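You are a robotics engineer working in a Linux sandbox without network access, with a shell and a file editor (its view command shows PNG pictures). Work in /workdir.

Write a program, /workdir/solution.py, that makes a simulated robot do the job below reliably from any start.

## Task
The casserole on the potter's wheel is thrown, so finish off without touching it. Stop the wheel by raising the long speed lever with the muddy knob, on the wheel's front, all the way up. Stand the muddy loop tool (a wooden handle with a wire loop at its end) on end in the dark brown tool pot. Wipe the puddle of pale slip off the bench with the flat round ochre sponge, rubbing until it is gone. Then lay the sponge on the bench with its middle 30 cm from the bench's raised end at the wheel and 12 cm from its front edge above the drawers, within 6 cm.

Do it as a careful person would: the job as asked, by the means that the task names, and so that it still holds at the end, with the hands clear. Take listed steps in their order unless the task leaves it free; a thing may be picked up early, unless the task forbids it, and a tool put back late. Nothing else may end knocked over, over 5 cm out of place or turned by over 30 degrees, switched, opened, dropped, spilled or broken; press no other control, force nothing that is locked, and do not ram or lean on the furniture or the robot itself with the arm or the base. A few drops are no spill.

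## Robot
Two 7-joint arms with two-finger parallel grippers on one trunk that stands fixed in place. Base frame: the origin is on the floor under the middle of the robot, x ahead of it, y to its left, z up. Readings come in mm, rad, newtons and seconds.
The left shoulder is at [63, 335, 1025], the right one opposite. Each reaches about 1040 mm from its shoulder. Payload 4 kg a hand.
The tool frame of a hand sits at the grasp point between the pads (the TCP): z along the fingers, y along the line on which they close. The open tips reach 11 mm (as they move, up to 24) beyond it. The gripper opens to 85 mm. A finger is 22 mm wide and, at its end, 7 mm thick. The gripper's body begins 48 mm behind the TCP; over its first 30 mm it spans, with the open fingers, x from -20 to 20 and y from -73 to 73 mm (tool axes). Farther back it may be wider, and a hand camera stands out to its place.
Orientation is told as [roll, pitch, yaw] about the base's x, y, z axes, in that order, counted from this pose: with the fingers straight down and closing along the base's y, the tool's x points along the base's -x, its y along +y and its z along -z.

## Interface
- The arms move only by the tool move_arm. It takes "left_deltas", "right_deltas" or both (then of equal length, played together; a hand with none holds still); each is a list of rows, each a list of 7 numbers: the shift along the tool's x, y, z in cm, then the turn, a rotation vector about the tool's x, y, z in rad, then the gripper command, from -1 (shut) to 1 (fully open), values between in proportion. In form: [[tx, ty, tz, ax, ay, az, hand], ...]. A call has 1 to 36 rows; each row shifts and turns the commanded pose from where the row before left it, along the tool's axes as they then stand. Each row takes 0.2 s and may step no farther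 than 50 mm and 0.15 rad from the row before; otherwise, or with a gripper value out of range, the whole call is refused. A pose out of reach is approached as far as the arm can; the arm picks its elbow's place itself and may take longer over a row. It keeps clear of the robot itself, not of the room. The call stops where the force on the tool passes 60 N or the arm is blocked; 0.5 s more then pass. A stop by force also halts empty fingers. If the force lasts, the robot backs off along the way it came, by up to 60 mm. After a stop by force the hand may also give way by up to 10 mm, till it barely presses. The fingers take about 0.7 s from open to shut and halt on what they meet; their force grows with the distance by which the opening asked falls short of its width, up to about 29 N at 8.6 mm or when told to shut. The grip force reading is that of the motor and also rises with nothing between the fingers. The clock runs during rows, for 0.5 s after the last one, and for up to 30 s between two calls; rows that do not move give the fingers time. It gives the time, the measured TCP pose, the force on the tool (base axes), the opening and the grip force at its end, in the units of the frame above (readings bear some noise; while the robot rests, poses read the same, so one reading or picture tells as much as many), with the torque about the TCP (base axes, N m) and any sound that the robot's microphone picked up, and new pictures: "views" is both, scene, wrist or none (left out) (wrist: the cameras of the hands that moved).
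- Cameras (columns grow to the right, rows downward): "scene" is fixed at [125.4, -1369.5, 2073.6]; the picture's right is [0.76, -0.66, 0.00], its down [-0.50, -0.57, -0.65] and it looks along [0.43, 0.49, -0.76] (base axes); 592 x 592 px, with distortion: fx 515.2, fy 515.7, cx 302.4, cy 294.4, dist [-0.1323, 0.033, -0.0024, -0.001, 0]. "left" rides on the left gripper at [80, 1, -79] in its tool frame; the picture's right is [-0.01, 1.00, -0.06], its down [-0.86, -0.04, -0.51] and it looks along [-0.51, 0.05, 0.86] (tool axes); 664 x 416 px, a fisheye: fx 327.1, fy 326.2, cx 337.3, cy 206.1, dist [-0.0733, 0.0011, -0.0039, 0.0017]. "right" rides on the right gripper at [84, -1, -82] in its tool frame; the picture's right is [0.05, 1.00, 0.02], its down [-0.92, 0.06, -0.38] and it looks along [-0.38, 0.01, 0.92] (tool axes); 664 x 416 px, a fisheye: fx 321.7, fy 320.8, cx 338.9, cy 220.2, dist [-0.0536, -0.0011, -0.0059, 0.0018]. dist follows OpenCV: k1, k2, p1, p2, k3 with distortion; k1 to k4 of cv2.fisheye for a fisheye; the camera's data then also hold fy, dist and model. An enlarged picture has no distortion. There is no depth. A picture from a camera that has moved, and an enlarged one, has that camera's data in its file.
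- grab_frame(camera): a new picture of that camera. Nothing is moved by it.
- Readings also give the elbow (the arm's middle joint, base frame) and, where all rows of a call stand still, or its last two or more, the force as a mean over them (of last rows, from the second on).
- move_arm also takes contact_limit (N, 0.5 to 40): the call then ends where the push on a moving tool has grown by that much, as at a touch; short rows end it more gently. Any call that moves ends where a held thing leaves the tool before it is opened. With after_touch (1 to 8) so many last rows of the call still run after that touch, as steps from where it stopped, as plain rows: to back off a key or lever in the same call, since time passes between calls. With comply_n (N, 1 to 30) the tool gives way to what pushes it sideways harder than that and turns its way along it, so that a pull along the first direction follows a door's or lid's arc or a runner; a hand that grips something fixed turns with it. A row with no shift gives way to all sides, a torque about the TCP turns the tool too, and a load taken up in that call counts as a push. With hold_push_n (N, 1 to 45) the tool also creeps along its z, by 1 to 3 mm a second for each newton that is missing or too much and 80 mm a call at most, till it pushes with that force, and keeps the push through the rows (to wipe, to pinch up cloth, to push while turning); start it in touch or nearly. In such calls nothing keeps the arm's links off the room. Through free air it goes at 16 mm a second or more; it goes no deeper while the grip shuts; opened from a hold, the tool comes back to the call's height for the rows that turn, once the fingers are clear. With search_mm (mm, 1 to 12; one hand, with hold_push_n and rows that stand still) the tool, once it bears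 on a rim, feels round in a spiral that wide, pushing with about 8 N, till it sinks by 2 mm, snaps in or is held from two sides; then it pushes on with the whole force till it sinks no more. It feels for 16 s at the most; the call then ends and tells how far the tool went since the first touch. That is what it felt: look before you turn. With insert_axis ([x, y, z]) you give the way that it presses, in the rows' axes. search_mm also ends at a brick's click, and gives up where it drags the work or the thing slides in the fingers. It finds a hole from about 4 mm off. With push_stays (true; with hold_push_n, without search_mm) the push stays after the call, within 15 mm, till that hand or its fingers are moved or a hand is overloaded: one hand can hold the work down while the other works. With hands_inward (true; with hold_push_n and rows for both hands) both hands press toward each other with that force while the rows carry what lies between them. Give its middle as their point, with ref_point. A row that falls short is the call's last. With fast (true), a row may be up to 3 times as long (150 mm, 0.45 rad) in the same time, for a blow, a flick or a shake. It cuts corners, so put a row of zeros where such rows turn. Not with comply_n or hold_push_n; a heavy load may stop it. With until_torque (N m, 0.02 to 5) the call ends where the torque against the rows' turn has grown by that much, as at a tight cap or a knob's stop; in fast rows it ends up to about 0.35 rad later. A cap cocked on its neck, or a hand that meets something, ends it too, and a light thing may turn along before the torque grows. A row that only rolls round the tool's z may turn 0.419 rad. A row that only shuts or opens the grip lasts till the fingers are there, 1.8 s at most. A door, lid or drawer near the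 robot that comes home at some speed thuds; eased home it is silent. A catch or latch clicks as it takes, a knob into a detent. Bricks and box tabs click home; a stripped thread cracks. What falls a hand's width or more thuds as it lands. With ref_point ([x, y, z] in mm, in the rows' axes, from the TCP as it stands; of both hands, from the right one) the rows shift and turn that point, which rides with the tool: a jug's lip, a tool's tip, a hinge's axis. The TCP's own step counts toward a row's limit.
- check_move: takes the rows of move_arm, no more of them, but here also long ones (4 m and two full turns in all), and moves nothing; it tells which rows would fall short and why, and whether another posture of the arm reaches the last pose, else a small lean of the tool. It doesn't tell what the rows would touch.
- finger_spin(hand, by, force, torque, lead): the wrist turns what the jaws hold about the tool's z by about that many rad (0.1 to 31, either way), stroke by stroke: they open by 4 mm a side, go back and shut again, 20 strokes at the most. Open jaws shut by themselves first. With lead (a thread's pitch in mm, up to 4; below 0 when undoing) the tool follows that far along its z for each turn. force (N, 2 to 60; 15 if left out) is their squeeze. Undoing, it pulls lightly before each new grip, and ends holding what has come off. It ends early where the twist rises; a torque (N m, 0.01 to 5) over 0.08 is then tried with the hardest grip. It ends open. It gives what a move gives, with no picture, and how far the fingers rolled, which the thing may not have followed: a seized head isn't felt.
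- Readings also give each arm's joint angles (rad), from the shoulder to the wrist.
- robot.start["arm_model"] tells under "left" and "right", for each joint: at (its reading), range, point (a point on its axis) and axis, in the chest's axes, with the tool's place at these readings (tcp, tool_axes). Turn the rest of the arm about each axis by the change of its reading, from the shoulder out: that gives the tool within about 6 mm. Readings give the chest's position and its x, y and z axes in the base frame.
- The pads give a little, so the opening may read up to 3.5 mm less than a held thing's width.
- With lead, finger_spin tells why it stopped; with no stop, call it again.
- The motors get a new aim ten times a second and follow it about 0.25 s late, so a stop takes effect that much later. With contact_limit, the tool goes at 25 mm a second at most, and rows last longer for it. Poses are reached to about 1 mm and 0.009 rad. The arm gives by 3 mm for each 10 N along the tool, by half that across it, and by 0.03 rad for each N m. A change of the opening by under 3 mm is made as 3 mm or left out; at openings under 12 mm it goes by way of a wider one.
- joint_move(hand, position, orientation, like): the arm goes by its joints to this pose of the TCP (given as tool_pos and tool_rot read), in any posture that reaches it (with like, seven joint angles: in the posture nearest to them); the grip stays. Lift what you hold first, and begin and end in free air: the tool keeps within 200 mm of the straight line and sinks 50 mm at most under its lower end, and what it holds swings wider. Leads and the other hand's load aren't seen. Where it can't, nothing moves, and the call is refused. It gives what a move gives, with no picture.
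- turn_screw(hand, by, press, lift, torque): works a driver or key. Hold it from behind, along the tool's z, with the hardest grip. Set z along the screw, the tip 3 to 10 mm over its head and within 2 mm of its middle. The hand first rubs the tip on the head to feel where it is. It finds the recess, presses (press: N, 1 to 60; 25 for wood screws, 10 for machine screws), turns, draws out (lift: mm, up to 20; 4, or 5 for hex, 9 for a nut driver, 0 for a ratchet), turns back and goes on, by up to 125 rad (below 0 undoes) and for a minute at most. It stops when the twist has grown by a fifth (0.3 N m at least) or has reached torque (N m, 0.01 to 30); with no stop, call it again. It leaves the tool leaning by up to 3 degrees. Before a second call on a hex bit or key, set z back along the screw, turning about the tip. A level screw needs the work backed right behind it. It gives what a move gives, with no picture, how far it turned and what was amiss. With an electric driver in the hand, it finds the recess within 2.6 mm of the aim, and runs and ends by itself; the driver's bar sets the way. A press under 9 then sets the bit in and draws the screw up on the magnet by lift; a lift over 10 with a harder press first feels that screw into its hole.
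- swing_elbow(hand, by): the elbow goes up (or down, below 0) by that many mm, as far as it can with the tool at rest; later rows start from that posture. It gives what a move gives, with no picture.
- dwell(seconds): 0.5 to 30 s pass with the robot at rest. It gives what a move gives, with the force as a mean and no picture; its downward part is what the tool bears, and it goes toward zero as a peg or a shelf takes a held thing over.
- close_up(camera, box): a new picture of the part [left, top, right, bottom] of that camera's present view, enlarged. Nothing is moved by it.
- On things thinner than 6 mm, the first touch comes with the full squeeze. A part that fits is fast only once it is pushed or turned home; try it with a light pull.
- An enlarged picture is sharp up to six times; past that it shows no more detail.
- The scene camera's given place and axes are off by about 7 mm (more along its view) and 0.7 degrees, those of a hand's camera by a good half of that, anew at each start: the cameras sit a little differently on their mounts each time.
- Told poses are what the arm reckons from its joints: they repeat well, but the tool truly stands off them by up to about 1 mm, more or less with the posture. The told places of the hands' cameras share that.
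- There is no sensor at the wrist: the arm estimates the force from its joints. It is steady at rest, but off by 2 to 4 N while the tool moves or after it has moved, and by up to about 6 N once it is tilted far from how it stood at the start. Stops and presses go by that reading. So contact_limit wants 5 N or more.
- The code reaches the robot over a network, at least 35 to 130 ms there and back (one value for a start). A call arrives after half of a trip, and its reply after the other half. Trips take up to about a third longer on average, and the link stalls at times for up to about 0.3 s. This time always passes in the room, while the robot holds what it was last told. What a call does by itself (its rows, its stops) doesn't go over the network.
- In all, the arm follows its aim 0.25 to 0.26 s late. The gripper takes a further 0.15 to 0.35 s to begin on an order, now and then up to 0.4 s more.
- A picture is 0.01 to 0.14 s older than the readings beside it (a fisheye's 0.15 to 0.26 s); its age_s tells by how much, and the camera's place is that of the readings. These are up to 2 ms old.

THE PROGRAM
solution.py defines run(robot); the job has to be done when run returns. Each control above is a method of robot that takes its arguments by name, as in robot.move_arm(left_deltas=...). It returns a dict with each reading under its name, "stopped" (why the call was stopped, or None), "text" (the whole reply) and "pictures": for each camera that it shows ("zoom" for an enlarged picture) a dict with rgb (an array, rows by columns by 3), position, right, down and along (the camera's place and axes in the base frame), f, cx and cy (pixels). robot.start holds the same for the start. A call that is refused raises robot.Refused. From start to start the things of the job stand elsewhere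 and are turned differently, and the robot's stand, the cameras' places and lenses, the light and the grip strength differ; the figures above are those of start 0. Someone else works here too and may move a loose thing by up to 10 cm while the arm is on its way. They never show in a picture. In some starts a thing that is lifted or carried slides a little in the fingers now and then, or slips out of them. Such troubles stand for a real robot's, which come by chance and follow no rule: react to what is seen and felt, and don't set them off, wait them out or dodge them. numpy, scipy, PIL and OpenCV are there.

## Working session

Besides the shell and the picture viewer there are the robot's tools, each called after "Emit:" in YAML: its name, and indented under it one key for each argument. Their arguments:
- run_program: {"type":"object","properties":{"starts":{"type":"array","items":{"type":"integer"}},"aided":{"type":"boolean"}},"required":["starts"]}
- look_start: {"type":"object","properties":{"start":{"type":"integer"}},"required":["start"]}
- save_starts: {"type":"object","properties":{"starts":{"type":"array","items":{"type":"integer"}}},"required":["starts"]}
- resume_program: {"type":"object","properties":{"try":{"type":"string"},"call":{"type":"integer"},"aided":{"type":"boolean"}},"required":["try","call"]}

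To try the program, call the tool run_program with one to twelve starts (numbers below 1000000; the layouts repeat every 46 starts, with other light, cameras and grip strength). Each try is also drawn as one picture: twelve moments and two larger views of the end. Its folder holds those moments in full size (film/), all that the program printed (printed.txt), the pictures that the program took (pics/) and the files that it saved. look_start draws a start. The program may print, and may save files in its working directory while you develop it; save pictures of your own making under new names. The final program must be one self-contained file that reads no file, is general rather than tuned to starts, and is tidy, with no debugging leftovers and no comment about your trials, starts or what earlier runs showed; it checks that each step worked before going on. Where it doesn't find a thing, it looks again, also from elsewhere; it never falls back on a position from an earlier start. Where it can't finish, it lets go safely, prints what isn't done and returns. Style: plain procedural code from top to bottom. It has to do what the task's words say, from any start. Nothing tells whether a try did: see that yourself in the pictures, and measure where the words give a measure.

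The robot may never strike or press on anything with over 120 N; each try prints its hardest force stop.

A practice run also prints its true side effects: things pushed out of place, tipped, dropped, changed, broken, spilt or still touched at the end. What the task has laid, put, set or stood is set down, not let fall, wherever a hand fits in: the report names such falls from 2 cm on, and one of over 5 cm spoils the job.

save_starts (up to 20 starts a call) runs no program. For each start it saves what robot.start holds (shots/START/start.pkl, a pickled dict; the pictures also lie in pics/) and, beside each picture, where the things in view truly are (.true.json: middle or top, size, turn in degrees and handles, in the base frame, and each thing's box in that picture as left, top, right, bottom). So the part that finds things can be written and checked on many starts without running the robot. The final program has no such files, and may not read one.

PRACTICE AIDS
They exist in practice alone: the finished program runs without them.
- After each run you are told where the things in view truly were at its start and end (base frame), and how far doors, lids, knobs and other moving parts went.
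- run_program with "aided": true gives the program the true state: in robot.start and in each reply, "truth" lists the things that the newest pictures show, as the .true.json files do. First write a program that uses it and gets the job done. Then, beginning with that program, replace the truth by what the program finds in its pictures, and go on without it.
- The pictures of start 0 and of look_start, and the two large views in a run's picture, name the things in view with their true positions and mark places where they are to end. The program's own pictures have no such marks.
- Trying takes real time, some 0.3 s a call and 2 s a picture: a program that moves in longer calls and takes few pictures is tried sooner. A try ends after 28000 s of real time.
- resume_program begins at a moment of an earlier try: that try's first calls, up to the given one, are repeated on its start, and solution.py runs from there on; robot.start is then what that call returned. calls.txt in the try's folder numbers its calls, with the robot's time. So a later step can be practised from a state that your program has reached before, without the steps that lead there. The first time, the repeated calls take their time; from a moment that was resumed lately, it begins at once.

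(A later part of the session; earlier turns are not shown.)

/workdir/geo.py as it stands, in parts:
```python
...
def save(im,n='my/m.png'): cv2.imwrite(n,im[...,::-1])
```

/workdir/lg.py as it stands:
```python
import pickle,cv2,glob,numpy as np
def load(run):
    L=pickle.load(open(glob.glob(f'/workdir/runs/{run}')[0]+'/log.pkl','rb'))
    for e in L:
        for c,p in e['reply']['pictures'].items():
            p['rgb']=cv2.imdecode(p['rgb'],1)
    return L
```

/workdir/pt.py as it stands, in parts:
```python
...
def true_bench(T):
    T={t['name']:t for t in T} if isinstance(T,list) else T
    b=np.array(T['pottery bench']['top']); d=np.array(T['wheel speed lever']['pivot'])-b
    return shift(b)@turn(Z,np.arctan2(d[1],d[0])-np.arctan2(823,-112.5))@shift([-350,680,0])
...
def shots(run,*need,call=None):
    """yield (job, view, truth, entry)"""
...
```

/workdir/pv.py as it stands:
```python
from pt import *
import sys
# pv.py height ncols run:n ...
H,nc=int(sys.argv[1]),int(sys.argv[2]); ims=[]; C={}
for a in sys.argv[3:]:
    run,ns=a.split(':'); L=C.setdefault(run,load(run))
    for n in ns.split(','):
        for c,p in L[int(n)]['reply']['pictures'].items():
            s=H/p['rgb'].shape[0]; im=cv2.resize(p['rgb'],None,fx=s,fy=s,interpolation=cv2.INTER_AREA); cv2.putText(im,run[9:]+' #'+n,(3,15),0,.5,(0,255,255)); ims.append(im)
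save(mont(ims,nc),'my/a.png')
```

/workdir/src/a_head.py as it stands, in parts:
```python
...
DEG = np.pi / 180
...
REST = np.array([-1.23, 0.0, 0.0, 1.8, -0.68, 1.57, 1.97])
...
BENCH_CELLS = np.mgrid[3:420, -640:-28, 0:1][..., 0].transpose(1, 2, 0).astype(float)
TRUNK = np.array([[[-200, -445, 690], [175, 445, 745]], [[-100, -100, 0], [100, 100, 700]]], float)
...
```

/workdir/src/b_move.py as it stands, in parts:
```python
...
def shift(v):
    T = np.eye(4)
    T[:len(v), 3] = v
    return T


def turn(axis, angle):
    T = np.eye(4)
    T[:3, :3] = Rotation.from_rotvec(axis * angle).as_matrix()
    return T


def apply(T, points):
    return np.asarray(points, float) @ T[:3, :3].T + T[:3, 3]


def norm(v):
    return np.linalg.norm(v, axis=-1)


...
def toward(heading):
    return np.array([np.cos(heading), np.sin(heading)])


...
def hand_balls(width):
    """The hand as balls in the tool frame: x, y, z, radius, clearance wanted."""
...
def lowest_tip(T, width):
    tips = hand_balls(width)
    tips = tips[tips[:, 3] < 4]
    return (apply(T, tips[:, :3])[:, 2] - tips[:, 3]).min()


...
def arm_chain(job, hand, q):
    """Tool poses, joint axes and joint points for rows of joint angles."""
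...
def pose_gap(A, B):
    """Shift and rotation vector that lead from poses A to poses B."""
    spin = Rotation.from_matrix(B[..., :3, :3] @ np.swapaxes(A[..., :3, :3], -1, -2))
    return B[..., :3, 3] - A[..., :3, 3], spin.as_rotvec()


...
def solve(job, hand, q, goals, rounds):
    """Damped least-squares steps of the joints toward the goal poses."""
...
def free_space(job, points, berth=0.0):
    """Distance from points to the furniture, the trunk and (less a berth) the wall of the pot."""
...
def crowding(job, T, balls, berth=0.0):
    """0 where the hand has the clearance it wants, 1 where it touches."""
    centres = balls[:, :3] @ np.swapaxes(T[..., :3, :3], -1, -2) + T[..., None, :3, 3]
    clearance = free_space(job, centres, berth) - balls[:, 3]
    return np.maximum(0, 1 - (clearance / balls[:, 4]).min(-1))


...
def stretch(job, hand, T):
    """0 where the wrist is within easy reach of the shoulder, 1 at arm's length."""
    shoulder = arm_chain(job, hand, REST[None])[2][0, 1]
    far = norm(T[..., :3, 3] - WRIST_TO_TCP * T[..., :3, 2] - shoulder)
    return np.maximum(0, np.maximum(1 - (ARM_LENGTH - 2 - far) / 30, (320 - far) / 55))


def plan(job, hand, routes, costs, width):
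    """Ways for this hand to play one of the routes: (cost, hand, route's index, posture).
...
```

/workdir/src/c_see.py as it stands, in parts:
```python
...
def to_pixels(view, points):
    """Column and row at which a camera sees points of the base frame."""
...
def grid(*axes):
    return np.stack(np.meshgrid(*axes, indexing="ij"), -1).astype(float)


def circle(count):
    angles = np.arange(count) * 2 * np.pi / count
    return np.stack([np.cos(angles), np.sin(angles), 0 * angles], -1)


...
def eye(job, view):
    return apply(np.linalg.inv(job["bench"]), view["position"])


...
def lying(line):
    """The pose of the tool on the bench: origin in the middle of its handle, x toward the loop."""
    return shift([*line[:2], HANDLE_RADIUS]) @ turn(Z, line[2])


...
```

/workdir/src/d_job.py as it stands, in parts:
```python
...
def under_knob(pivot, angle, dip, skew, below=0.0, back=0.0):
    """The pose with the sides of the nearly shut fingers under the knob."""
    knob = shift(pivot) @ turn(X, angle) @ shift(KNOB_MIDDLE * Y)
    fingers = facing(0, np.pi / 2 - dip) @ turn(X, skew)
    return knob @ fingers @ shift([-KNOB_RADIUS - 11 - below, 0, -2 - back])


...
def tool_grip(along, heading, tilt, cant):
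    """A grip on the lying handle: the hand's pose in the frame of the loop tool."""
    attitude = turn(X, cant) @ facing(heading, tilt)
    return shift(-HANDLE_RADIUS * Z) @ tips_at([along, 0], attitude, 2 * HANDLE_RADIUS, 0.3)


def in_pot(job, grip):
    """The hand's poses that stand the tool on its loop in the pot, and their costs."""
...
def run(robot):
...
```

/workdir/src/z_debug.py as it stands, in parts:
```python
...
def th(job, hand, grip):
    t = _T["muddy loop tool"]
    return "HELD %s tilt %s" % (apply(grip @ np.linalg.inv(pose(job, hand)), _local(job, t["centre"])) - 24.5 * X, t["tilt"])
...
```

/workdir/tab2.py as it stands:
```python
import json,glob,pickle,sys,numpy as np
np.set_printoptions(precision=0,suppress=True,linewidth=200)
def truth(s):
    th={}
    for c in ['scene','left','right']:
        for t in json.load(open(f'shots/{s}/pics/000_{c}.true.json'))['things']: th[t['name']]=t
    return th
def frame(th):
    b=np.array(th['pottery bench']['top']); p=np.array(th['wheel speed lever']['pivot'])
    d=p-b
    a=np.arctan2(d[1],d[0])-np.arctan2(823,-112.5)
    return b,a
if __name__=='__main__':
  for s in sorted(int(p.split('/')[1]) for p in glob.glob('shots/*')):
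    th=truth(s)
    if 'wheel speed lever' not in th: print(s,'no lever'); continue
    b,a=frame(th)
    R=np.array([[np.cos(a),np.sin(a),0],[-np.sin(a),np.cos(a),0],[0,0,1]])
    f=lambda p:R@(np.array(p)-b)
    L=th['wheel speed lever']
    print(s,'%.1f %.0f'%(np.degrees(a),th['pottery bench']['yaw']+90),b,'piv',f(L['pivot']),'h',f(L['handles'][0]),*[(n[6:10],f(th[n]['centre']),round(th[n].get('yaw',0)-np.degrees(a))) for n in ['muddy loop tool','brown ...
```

```bash
cd /workdir && cat > t11.py <<'E'
from pt import *
from tab2 import truth
from collections import defaultdict
A=defaultdict(list)
for d in sorted(glob.glob('shots/*'),key=lambda s:int(s.split('/')[1])):
    n=int(d[6:]); T=truth(n); B=true_bench(T); v=np.array([*B[:2,3].round(),round(np.arctan2(B[1,0],B[0,0])/DEG)])
    for w,l in A[n%46]:
        if norm(w-v)<10: l.append(n); break
    else: A[n%46].append((v,[n]))
for k in sorted(A):
    if len(A[k])>1 or abs(A[k][0][0][2])>20: print(k,'  '.join('(%d,%d,%d)'%tuple(v)+':'+','.join(map(str,l)) for v,l in A[k]))
u=[l[0] for k in sorted(A) for v,l in A[k]]; print(len(u)); open('my/uniq.txt','w').write(' '.join(map(str,u)))
E
python t11.py
```

```text
0 (485,-109,2):0,138,184,230,276,322,368  (573,-82,47):46  (511,-306,-43):92
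5 (516,-126,40):5  (354,-108,-5):51  (462,-16,-5):97  (317,45,-5):143,189
6 (274,21,5):6  (473,39,5):52  (618,102,5):98,144,190
9 (528,220,7):9,101,147,239,331  (222,-169,7):55,193,285
12 (433,105,-3):12  (274,-36,-3):58,104,150,196
13 (531,-153,0):13,105,151  (483,-156,45):59,197
15 (315,-45,2):15,61,153  (470,-191,2):107
16 (475,-306,-45):16,62,108,154,200
17 (497,-281,-44):17,155,201  (453,50,1):63  (304,-3,1):109
20 (402,-87,0):20,66  (484,-202,45):112  (405,313,0):158
22 (549,77,-5):22,68,114  (395,41,-6):160
23 (488,2,2):23,161  (544,-146,2):69,115
26 (482,-376,-43):26,118  (310,-34,2):72,164
27 (609,72,-6):27,119  (379,482,39):73,165
28 (322,-30,3):28,74,120  (497,-374,-42):166
30 (482,-40,-3):30,168  (288,71,-3):76  (430,-87,-3):122
31 (447,-44,41):31  (523,22,41):77  (358,-2,-4):123,169
58
```

```bash
cd /workdir && cat > mock.py <<'E'
"""usage: mock.py [-v] spec...   spec = start[:standstart[:toolyaw[:dx,dy]]]"""
import sys,pickle,numpy as np,time,io,contextlib,types
from tab2 import truth
from scipy.spatial.transform import Rotation as Rot
S=types.ModuleType('S')
for p in ('a_head','b_move','c_see','d_job'): exec(compile(open(f'/workdir/src/{p}.py').read(),p,'exec'),S.__dict__)
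for f in 'tb tl tp tt th ts'.split(): setattr(S,f,lambda *a:'')
np.set_printoptions(precision=0,suppress=True,linewidth=200)
inv=np.linalg.inv
def true_bench(T):
    b=np.array(T['pottery bench']['top']); d=np.array(T['wheel speed lever']['pivot'])-b
    return S.shift(b)@S.turn(S.Z,np.arctan2(d[1],d[0])-np.arctan2(823,-112.5))@S.shift([-350,680,0])
class Mock:
    class Refused(Exception): pass
    def __init__(s,spec):
        a=spec.split(':'); n=int(a[0])
        s.start=pickle.load(open(f'shots/{n}/start.pkl','rb')); th=truth(n); B=true_bench(th); loc=lambda p:S.apply(inv(B),p)
        t=th['muddy loop tool']; yaw=t['yaw']*S.DEG-np.arctan2(B[1,0],B[0,0]); c=loc(t['centre'])[:2]
        if len(a)>2 and a[2]: yaw=float(a[2])*S.DEG
        if len(a)>3: c=c+eval(a[3])
        s.tool=S.lying(np.array([*(c-24.5*S.toward(yaw)),yaw])); s.pot=loc(th['brown tool pot']['centre'])[:2]
        s.sponge=S.shift(loc(th['muddy round sponge']['centre'])); s.pivot=loc(th['wheel speed lever']['pivot']); s.angle=12.3*S.DEG
        g=S.grid(np.arange(150,300),np.arange(-260,-80)).reshape(-1,2); s.slip=g[(np.abs((g-[228,-168])/[54,76])**2.5).sum(1)<1]
        s.B=true_bench(truth(int(a[1]))) if len(a)>1 and a[1] else B; s.held=None
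        s.j={'robot':s,'now':s.start,'bench':np.eye(4)};s.q={h:np.array([s.start[h+'_joint angles']]) for h in S.HANDS};s.w={h:85 for h in S.HANDS};s.t=0;s.sw=[]
        S.picture=lambda job,c:{'camera':c,'shot':None}; S.make_view=lambda *a:{'camera':'scene'}; S.close_up=lambda job,v,*a:v
        S.camera_error=lambda *a:np.zeros(3); S.search_bench=lambda *a:s.B; S.fit_bench=lambda *a:(s.B,1.0)
        S.find_lever=lambda *a:(s.pivot,s.angle); S.find_pot=lambda *a,**k:s.pot; S.find_sponge=lambda *a:s.sponge[:2,3]
        S.find_tool=lambda *a:None if s.tool[2,0]<-.5 else np.array([*s.tool[:2,3],np.arctan2(s.tool[1,0],s.tool[0,0])])
        S.tool_stays=lambda *a:True; S.pot_holds_tool=lambda *a:s.tool[2,0]<-.5; S.find_puddle=lambda *a:s.slip
        def find_slip(*a):
            m=np.zeros(S.BENCH_CELLS.shape[:2],bool); m[tuple((s.slip-S.BENCH_CELLS[0,0,:2]).astype(int).T)]=True; return m
        def sample(job,view,p):
            c=np.full(p.shape,150.0); q=S.apply(inv(s.tool),p)
            c[(S.norm(p[...,:2]-s.pot)<60)|((abs(q[...,1])<9)&(abs(q[...,0]-24)<65))]=[90,60,30]; return c
        S.find_slip=find_slip; S.sample=sample
    def r(s,stopped=None):
        r=dict(s.start,stopped=stopped)
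        for h in S.HANDS:
            T=S.arm_chain(s.j,h,s.q[h])[0][0]
            r[h+'_tool_pos']=list(T[:3,3]);r[h+'_tool_rot']=list(Rot.from_matrix(T[:3,:3]@S.FINGERS_DOWN).as_euler('xyz'));r[h+'_joint angles']=list(s.q[h][0])
            r[h+'_gripper_width']=max(15,s.w[h]) if s.held else s.w[h]; r[h+'_gripper_force']=4.0*bool(s.held)
        return r
    def dwell(s,**k): return s.r()
    def joint_move(s,hand,position,orientation,like):
        d=np.abs(s.q[hand]-like).max();s.t+=3.2*d+.5;s.q[hand]=np.array([like]);s.carry(hand);return s.r()
    def carry(s,h):
        T=inv(s.B)@S.arm_chain(s.j,h,s.q[h])[0][0]
        if s.held: setattr(s,s.held[0],T@s.held[1])
        return T
    def move_arm(s,**k):
        h=[h for h in S.HANDS if h+'_deltas' in k][0]
        T=S.arm_chain(s.j,h,s.q[h])[0][0];lo,hi=np.transpose(s.start['arm_model'][h]['range']); s.t+=.5
        for row in k[h+'_deltas']:
            assert np.linalg.norm(row[:3])<=5 and np.linalg.norm(row[3:6])<=.15 and abs(row[6])<=1
            D=S.shift(np.array(row[:3])*10);D[:3,:3]=Rot.from_rotvec(row[3:6]).as_matrix();T=T@D
            s.q[h]=S.solve(s.j,h,s.q[h],T[None],3);w=s.w[h]=(row[6]+1)*42.5;s.t+=.2
            if (s.q[h]<lo).any() or (s.q[h]>hi).any(): s.sw.append('LIMIT')
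            L=s.carry(h)
            if s.held and w>s.held[2]: s.held=None
            elif not s.held and w<5 and S.norm(L[:3,3]-s.tool[:3,3])<50: s.held=('tool',inv(L)@S.shift(L[:3,3])@S.turn(S.Z,(np.arctan2(-L[0,1],L[1,1])-np.arctan2(s.tool[1,0],s.tool[0,0])+np.pi/2)%np.pi-np.pi/2)@S.shift(-L[:3,3])@s.tool,16)
            elif not s.held and abs(w-50)<1 and S.norm(L[:3,3]-s.sponge[:3,3])<50: s.held=('sponge',inv(L)@s.sponge,60)
            if s.held and s.held[0]=='sponge' and S.lowest_tip(L,w)<3: s.slip=s.slip[S.norm(s.slip-s.sponge[:2,3])>30]
            if 'contact_limit' in k:
                if L[1,3]>50: s.angle=S.LEVER_UP
                elif not s.held and S.lowest_tip(L,w)<0.7: return s.r('touch')
        return s.r('touch' if 'contact_limit' in k and L[1,3]>50 else None)
_run=S.run
if __name__=='__main__':
  v='-v' in sys.argv
  for n in [a for a in sys.argv[1:] if a!='-v']:
    m=Mock(n);t=time.time();o=io.StringIO()
    S.ATTEMPTS=4
    lb=S.__dict__.setdefault('_lb',S.locate_bench)
    S.locate_bench=lambda job:(job.update(dbg=''),lb(job))
    with contextlib.redirect_stdout(o): S.run(m)
    L=o.getvalue().split('\n')
    if v: print(o.getvalue())
    bad=[l[20:] for l in L if l.startswith('The att')]
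    hi=['%s %s'%(l.split()[2 if l.split()[1]=='the' else 3][:6],l.split()[-1]) for l in L if l.startswith('   approach') and float(l.split()[-1])>4]
    print(n,'DONE' if 'Done.' in L else 'FAILED',*set(m.sw),*['%dx %s;'%(bad.count(b),b) for b in dict.fromkeys(bad)],*hi,flush=True)
E
cat > mockall.sh <<'E'
# mockall.sh specs...
echo "$@" | tr ' ' '\n' | OMP_NUM_THREADS=1 OPENBLAS_NUM_THREADS=1 xargs -P 2 -n 4 python mock.py > my/mock.txt 2>&1
grep -v "DONE$" my/mock.txt | cut -c1-200; echo "clean: $(grep -c 'DONE$' my/mock.txt) of $#"
E
time bash mockall.sh 46 55 3 76 8 1 9 18
```

```text
46 FAILED 4x no arm reaches the bench;
55 FAILED 4x no arm reaches the lever;
3 DONE LIMIT
1 DONE lever 4.2
clean: 4 of 8
real	0m54.448s
user	1m30.019s
sys	0m1.031s
```

```bash
cd /workdir && time bash mockall.sh $(cat my/uniq.txt)
```

```text
46 FAILED 4x no arm reaches the bench;
3 DONE LIMIT
1 DONE lever 4.2
5 DONE loop 6.2
98 DONE 1x the arm fell short;
6 DONE lever 4.8
55 FAILED 4x no arm reaches the lever;
109 FAILED LIMIT 4x no arm reaches the pot; middle 5.4 middle 5.4 middle 5.5 middle 5.5
20 DONE 1x no arm reaches a place on the bench;
29 DONE LIMIT
30 DONE puddle 5.3 puddle 8.4
123 DONE LIMIT
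32 FAILED 4x no arm reaches the puddle;
clean: 45 of 58
real	7m16.515s
user	13m13.274s
sys	0m9.038s
```

```bash
cd /workdir && python - <<'E'
from pt import *
L=load('018_start55')
print([(n,e['kw'].get('camera')) for n,e in enumerate(L) if e['call']=='grab_frame'][:8])
E
python pv.py 400 2 018_start55:4,6,9,12
```

```text
[(4, 'left'), (6, 'right'), (9, 'left'), (12, 'left'), (17, 'left'), (20, 'left'), (25, 'left'), (28, 'left')]
```

View /workdir/my/a.png

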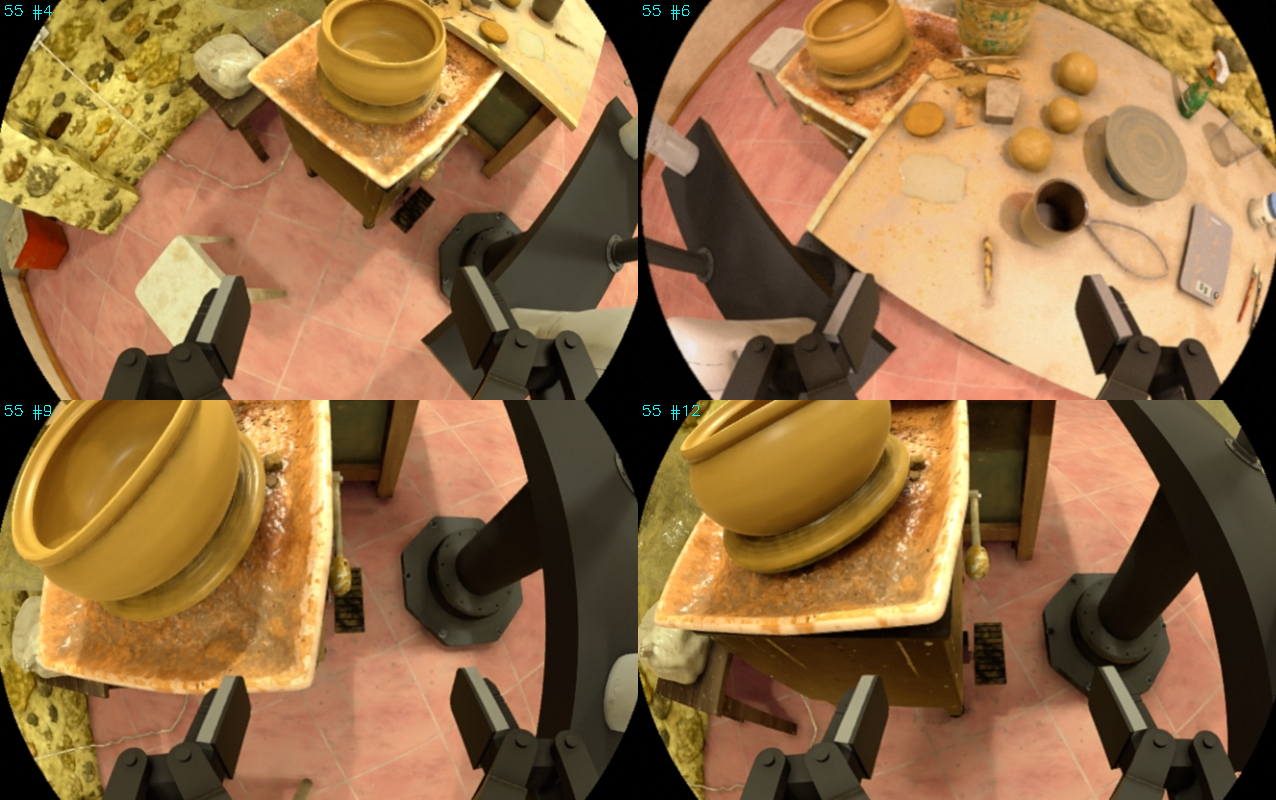

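```bash
cd /workdir && (python mock.py -v 32 | grep -v "seek\|held?" | sed -n '/approach the sponge/,$p' | head -22 | cut -c1-120) ; (python mock.py -v 109 | grep -v "seek\|held?\|stays\|scene" | sed -n '/^pot/,$p' | head -22 | cut -c1-120); python mock.py -v 30 | grep -v "seek\|held?" | sed -n '/approach the sponge/,$p' | head -16 | cut -c1-120
```

```text
   approach the sponge right  0.1
   approach the sponge right  0.7
sponge grip right [20. 12.] 0.007352941176470588 [328. -82.]  
   approach the puddle right  1.7
rub -29.999999999999996 0.012269938650306749 12 
  rubbed [0.0, 0.0, 0.0] 
   approach the wiped place right  2.8
  slip left 16 unseen 0 [[207.0, -240.0]]
The attempt failed: no arm reaches the puddle
   approach a place on the bench right  0.2
   approach the sponge right  0.1
   approach the sponge right  0.7
sponge grip right [20. 12.] 0.007352941176470588 [328. -82.]  
The attempt failed: no arm reaches the puddle
   approach a place on the bench right  0.1
   approach the sponge right  0.2
   approach the sponge right  0.8
sponge grip right [20. 12.] 0.007352941176470588 [328. -82.]  
The attempt failed: no arm reaches the puddle
   approach a place on the bench right  0.1
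   approach the sponge right  0.2
   approach the sponge right  0.7
pot [ 204. -375.] False 
   approach the loop tool right  0.9
   approach the loop tool right  0.4
tool [  39. -337.   -1.] 
   approach the loop tool left  3.6
tool grip left 15 [16.  0.]
  width 15 [0.0, 0.0, 0.0]
   approach the middle of the bench left  5.4
The attempt failed: no arm reaches the pot
   approach the pot right  0.7
pot [ 204. -375.] False 
   approach the loop tool right  0.9
   approach the loop tool right  0.5
tool [  39. -337.   -1.] 
   approach the loop tool left  3.6
tool grip left 15 [16.  0.]
  width 15 [0.0, 0.0, 0.0]
   approach the middle of the bench left  5.4
The attempt failed: no arm reaches the pot
   approach the pot right  0.8
pot [ 204. -375.] False 
   approach the loop tool right  0.9
   approach the sponge right  0.3
   approach the sponge right  0.6
sponge grip right [30. 12.] 0.003676470588235294 [328. -82.]  
   approach the puddle right  5.3
rub 70.0 0.13374233128834356 12 
  rubbed [0.0, 0.0, 0.0] 
   approach the wiped place right  3.6
  slip left 592 unseen 0 [[231.0, -240.0], [247.0, -240.0], [255.0, -236.0], [263.0, -232.0], [271.0, -216.0]]
   approach the puddle right  8.4
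rub 0.0 0.16216216216216217 6 
  rubbed [0.0, 0.0, 0.0] 
   approach the wiped place right  3.6
  slip left 0 unseen 0 []
   approach a place on the bench right  0.2
   approach the sponge right  0.3
laid [ 117. -305.]  
```

```bash
cd /workdir && cat > why.py <<'E'
from mock import *
def parts(job,hand,q,balls,goals):
    T,_,points=S.arm_chain(job,hand,q); part=np.linspace(0,1,6)[:,None]
    forearm=points[:,3:4]*(1-part)+points[:,5:6]*part; low,high=np.transpose(job['robot'].start['arm_model'][hand]['range']); way,spin=S.pose_gap(T,goals)
    return np.array([S.crowding(job,T,balls),1-(S.free_space(job,forearm).min(1)-65)/50,1-(np.minimum(q-low,high-q).min(1)-0.05)/0.3,S.norm(way)/4+S.norm(spin)/.03-.25,S.stretch(job,hand,goals)]).T
def best(job,hand,goals,width):
    out=[]
    for seed in S.product((-0.7,0,0.7),(1.,-1.)):
        q=np.tile([0,.8,seed[0],1.5,0,seed[1],0],(len(goals),1)); q=(S.solve(job,hand,q,goals,25)+np.pi)%(2*np.pi)-np.pi
        out.append(parts(job,hand,q,S.hand_balls(width),goals))
    out=np.array(out); k=out.max(2).argmin(0); return out[k,np.arange(len(goals))]
def mkjob(spec):
    m=Mock(spec); return m,{'robot':m,'now':m.start,'bench':m.B,'pot':None}
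if __name__=='__main__':
  for spec in ('55','6'):
    m,job=mkjob(spec); print(spec,S.apply(m.B,m.pivot+[0,185,40]))
    for dip in (15,25,35,45,55):
        r=[best(job,'left',np.array([S.under_knob(m.pivot,a,dip*S.DEG,sk*S.DEG,b) for sk in range(-70,71,10)]),14) for a,b in ((m.angle,12),(S.LEVER_UP+4*S.DEG,0))]
        r=np.maximum(*r); print(dip,' '.join('%s%4.1f'%('cfjgs'[x.argmax()],min(9.9,x.max())) for x in r))
E
python why.py
```

```text
55 [419. 185. 576.]
15 c 2.7 j 0.8 f 1.3 f 1.5 f 1.8 c 2.4 c 2.8 c 2.4 f 2.3 f 2.0 j 1.5 f 1.4 j 1.1 j 1.7 g 4.6
25 c 1.9 f 1.0 f 1.8 f 2.1 f 2.2 f 2.2 f 2.2 f 2.3 f 2.3 f 1.8 f 1.5 j 1.2 f 1.0 j 1.5 g 2.8
35 c 1.1 s 1.1 f 1.6 f 2.2 f 2.3 f 2.3 f 2.3 f 2.3 f 2.3 f 2.2 f 1.6 f 0.9 f 1.3 f 1.5 g 2.3
45 c 1.5 s 1.0 f 1.3 f 1.7 f 1.8 f 1.7 f 1.8 f 1.9 f 2.1 f 1.8 f 1.3 f 1.4 f 1.7 f 1.8 j 2.2
55 c 2.1 c 1.5 s 1.0 f 0.9 f 0.8 f 0.8 f 0.8 f 0.9 f 1.0 f 1.0 f 1.3 f 1.7 f 2.0 c 2.2 g 2.6
6 [482. 368. 581.]
15 c 2.7 c 0.7 c 0.5 c 1.0 f 1.3 f 1.9 f 2.2 f 2.2 f 1.7 c 1.0 c 1.2 c 1.0 f 0.8 f 1.0 f 1.4
25 c 1.9 c 0.0 j 0.3 j 0.7 f 1.3 f 1.9 f 2.1 f 1.9 f 1.7 f 1.3 f 0.6 f 1.0 f 1.2 f 1.3 f 1.5
35 c 1.1 c 0.0 j 0.5 j 0.8 s 1.1 f 1.5 f 1.7 f 1.7 f 1.5 f 1.2 f 0.7 f 1.0 f 1.3 f 1.5 f 1.6
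45 c 1.5 c 0.7 j 0.5 j 0.8 s 1.1 s 1.1 f 0.9 f 1.0 f 0.9 f 0.6 f 0.9 f 1.4 f 1.7 f 1.8 c 2.1
55 c 2.1 c 1.5 c 1.0 j 0.7 j 0.8 j 0.8 j 0.6 j 0.5 j 0.2 f 0.5 f 1.3 f 1.7 f 2.0 c 2.2 c 2.4
```

```bash
cd /workdir && python - <<'E'
from why import *
m,job=mkjob('109'); job.update(pot=m.pot,pot_filled=False)
print(m.start['arm_model']['right']['range'])
for hand in S.HANDS:
  for cant in (-12,0,12):
    G=[S.tool_grip(17+14*l*S.DEG-40.5,np.pi,-l*S.DEG,cant*S.DEG) for l in range(-24,41,8)]
    r=np.maximum(*[best(job,hand,np.array([S.shift(h*S.Z)@m.tool@g for g in G]),42) for h in (110,.5)])
    print(hand,cant,' '.join('%s%4.1f'%('cfjgs'[x[1:].argmax()+1],min(9.9,x[1:].max())) for x in r))
  o=[]
  for g in G:
    P,c=S.in_pot(job,g); r=np.maximum(best(job,hand,P,14),best(job,hand,S.shift(150*S.Z)@P,14)); k=r.max(1).argmin(); o.append('%s%4.1f'%('cfjgs'[r[k].argmax()],r[k].max()))
  print(' pot',*o)
from pt import *
ims=[]
for job,view,tr,e in list(shots('018_start55',call='grab_frame'))[:4]:
    im=view['rgb'].copy(); lo,hi=TRUNK[0]
    for z in (lo[2],hi[2]):
        c=np.array([[lo[0],lo[1],z],[hi[0],lo[1],z],[hi[0],hi[1],z],[lo[0],hi[1],z]])
        for a,b in zip(c,np.roll(c,1,0)):
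            for p in to_pixels(view,np.linspace(a,b,60)): cv2.circle(im,tuple(int(v) for v in p),1,(0,255,0),-1)
    ims.append(im)
from PIL import Image
Image.fromarray(np.vstack([np.hstack(ims[:2]),np.hstack(ims[2:])])).save('my/a.png')
E
```

```text
[[-3.05433, 3.05433], [-2.19911, 2.19911], [-3.05433, 3.05433], [0.03491, 2.53073], [-3.05433, 3.05433], [-2.04204, 2.04204], [-3.05433, 3.05433]]
left -12 g 9.9 g 5.2 s 0.7 s 0.0 j 0.8 j 1.0 s 0.0 s 0.0 s 0.0
left 0 g 9.9 g 9.9 g 6.3 s 0.9 s 0.0 s 0.0 s 0.0 s 0.0 s 0.0
left 12 g 9.9 g 9.9 g 9.9 g 8.9 s 1.3 s 0.2 s 0.0 s 0.0 s 0.0
 pot c 1.6 c 1.1 c 0.4 c 0.0 c 0.0 c 0.0 c 0.0 c 0.0 c 0.0
right -12 s 0.0 s 0.0 j 0.3 j 0.5 j 0.9 s 1.2 s 1.7 s 2.1 s 2.3
right 0 s 0.0 s 0.0 j 0.4 j 0.8 s 1.5 s 2.1 s 2.6 s 3.0 s 3.2
right 12 j 0.9 j 0.3 j 0.6 s 1.2 s 2.0 s 2.7 s 3.4 s 3.8 s 4.0
 pot c 1.6 c 1.1 c 0.4 c 0.0 c 0.0 c 0.0 c 0.0 c 0.0 c 0.0
```

View /workdir/my/a.png

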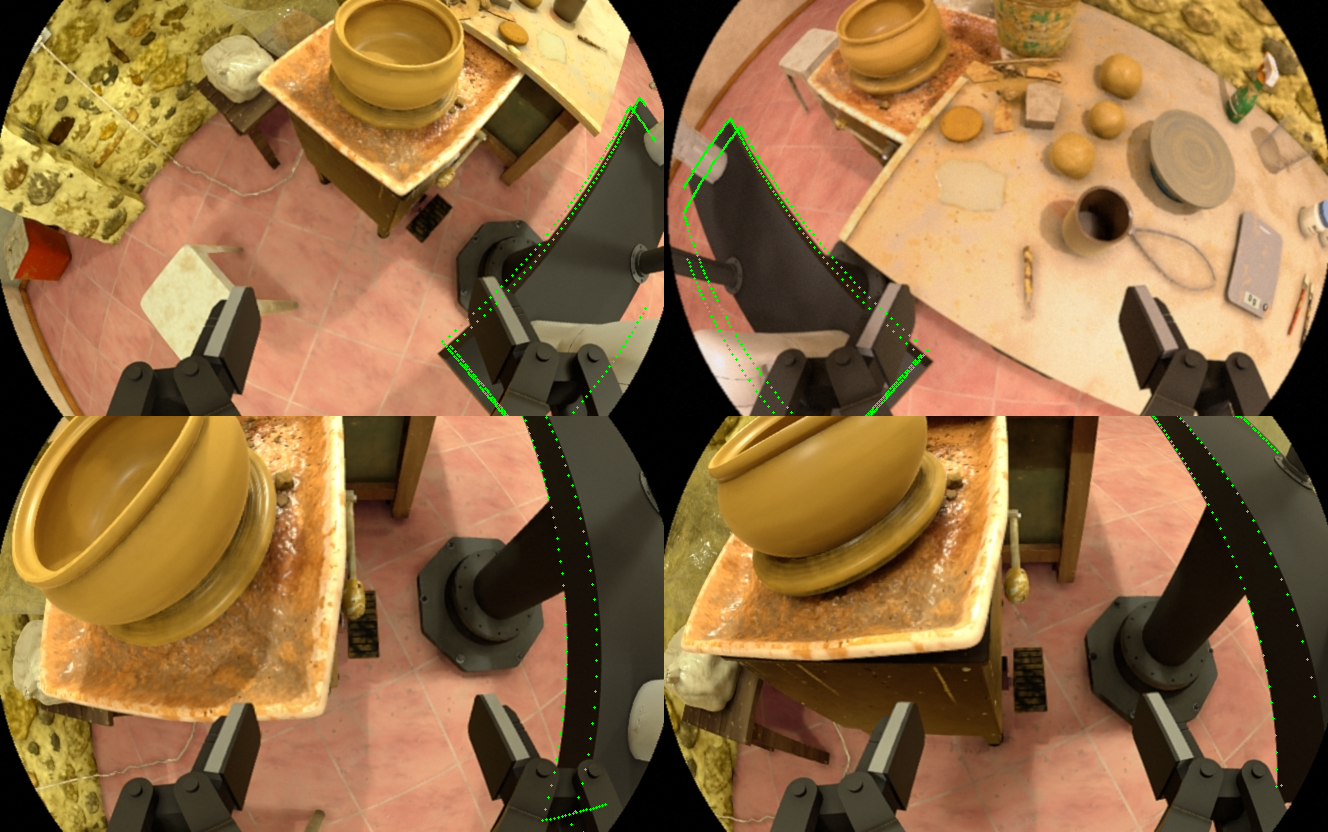

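```bash
cd /workdir && cat > t12.py <<'E'
from why import *
D=S.DEG
for spec in sys.argv[1:]:
    m,job=mkjob(spec)
    for h in S.HANDS: m.q[h]=S.REST[None]
    job.update(now=m.r(),width=dict.fromkeys(S.HANDS,85),load=S.NO_LOAD)
    p,a=m.pivot,m.angle; out=[]
    for name,off,back,up in (('old',[0,0,0],65,None),('b55',[0,0,0],55,[0,30,170]),('y50',[0,50,0],10,[-15,30,170]),('y50b',[0,50,0],10,[-30,60,130])):
        ch=list(S.product(np.arange(15,56,10)*D,np.arange(-60,51,10)*D)); R=[]
        for dip,sk in ch:
            ready=S.shift(off)@S.under_knob(p,a,dip,sk,12,back)
            clear=S.shift([-40,0,130])@S.under_knob(p,a,dip+15*D,sk,0,110) if up is None else S.shift(up)@ready
            R.append([clear,ready,S.under_knob(p,a,dip,sk,12),S.under_knob(p,S.LEVER_UP+4*D,dip,sk),S.shift(off)@S.under_knob(p,S.LEVER_UP,dip,sk,12,back)])
        c=np.array([2*abs(d-22*D)+s**2 for d,s in ch]); W=sorted(sum((S.plan(job,h,np.array(R),c,14) for h in S.HANDS),[]),key=lambda w:w[0]); seen=[]
        for w in W:
            if w[2] not in [s[2] for s in seen]: seen.append(w)
        print(spec,name,len(seen),*['%s%d/%d:%.1f'%(w[1][0],*np.round(np.array(ch[w[2]])/D),w[0]) for w in seen[:4]])
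E
python t12.py 55 1 6 58 13 46
```

```text
55 old 5 r55/-20:4.9 r55/-10:5.2 r55/-30:6.0 r55/0:6.6
55 b55 1 l55/10:8.0
55 y50 0
55 y50b 0
1 old 11 l35/-60:3.6 l25/-60:3.9 l35/-50:4.2 r55/0:4.3
1 b55 9 l35/-60:3.8 l35/-50:4.2 l45/-50:4.6 l25/-60:6.1
1 y50 8 l45/-50:3.9 l35/-60:3.9 l35/-50:4.2 l45/-40:5.1
1 y50b 8 l45/-50:3.9 l35/-60:4.2 l35/-50:4.4 l45/-40:5.1
6 old 10 l25/-60:3.5 l35/-60:3.6 r55/0:3.8 r55/10:4.5
6 b55 6 l35/-60:3.7 l35/-50:4.9 l25/-60:5.3 r55/0:5.6
6 y50 8 l35/-60:3.8 l35/-50:4.3 l45/-50:4.6 l25/-60:5.6
6 y50b 8 l35/-60:3.9 l35/-50:4.3 l45/-50:4.6 l55/-40:6.4
58 old 18 l25/-60:3.5 l35/-50:3.6 l35/-60:3.6 r55/0:3.9
58 b55 13 l35/-60:3.7 l35/-50:3.9 l45/-50:3.9 l55/20:4.9
58 y50 14 l35/-60:3.7 l45/-50:3.8 l45/-40:3.9 l35/-50:3.9
58 y50b 12 l45/-50:3.9 l45/-40:3.9 l35/-60:3.9 l35/-50:4.0
13 old 38 l45/-20:1.2 l45/-30:1.3 l45/-10:1.4 l25/-60:1.4
13 b55 24 l25/-60:1.5 l55/-10:1.6 l55/-20:1.6 l55/-30:1.8
13 y50 26 l25/-60:1.5 l55/-10:1.7 l55/-20:1.7 l55/-30:1.8
13 y50b 26 l25/-60:1.5 l35/-60:1.9 l45/-50:2.4 l45/0:3.0
46 old 22 r55/10:1.9 r45/20:2.2 r55/0:2.3 r45/10:2.6
46 b55 13 l35/10:3.2 l45/0:3.3 l45/10:3.3 l55/10:3.6
46 y50 12 l25/30:3.0 l35/20:3.1 l45/10:3.3 l55/10:3.6
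46 y50b 12 l35/20:3.1 l25/30:3.2 l45/10:3.3 l55/10:3.7
```

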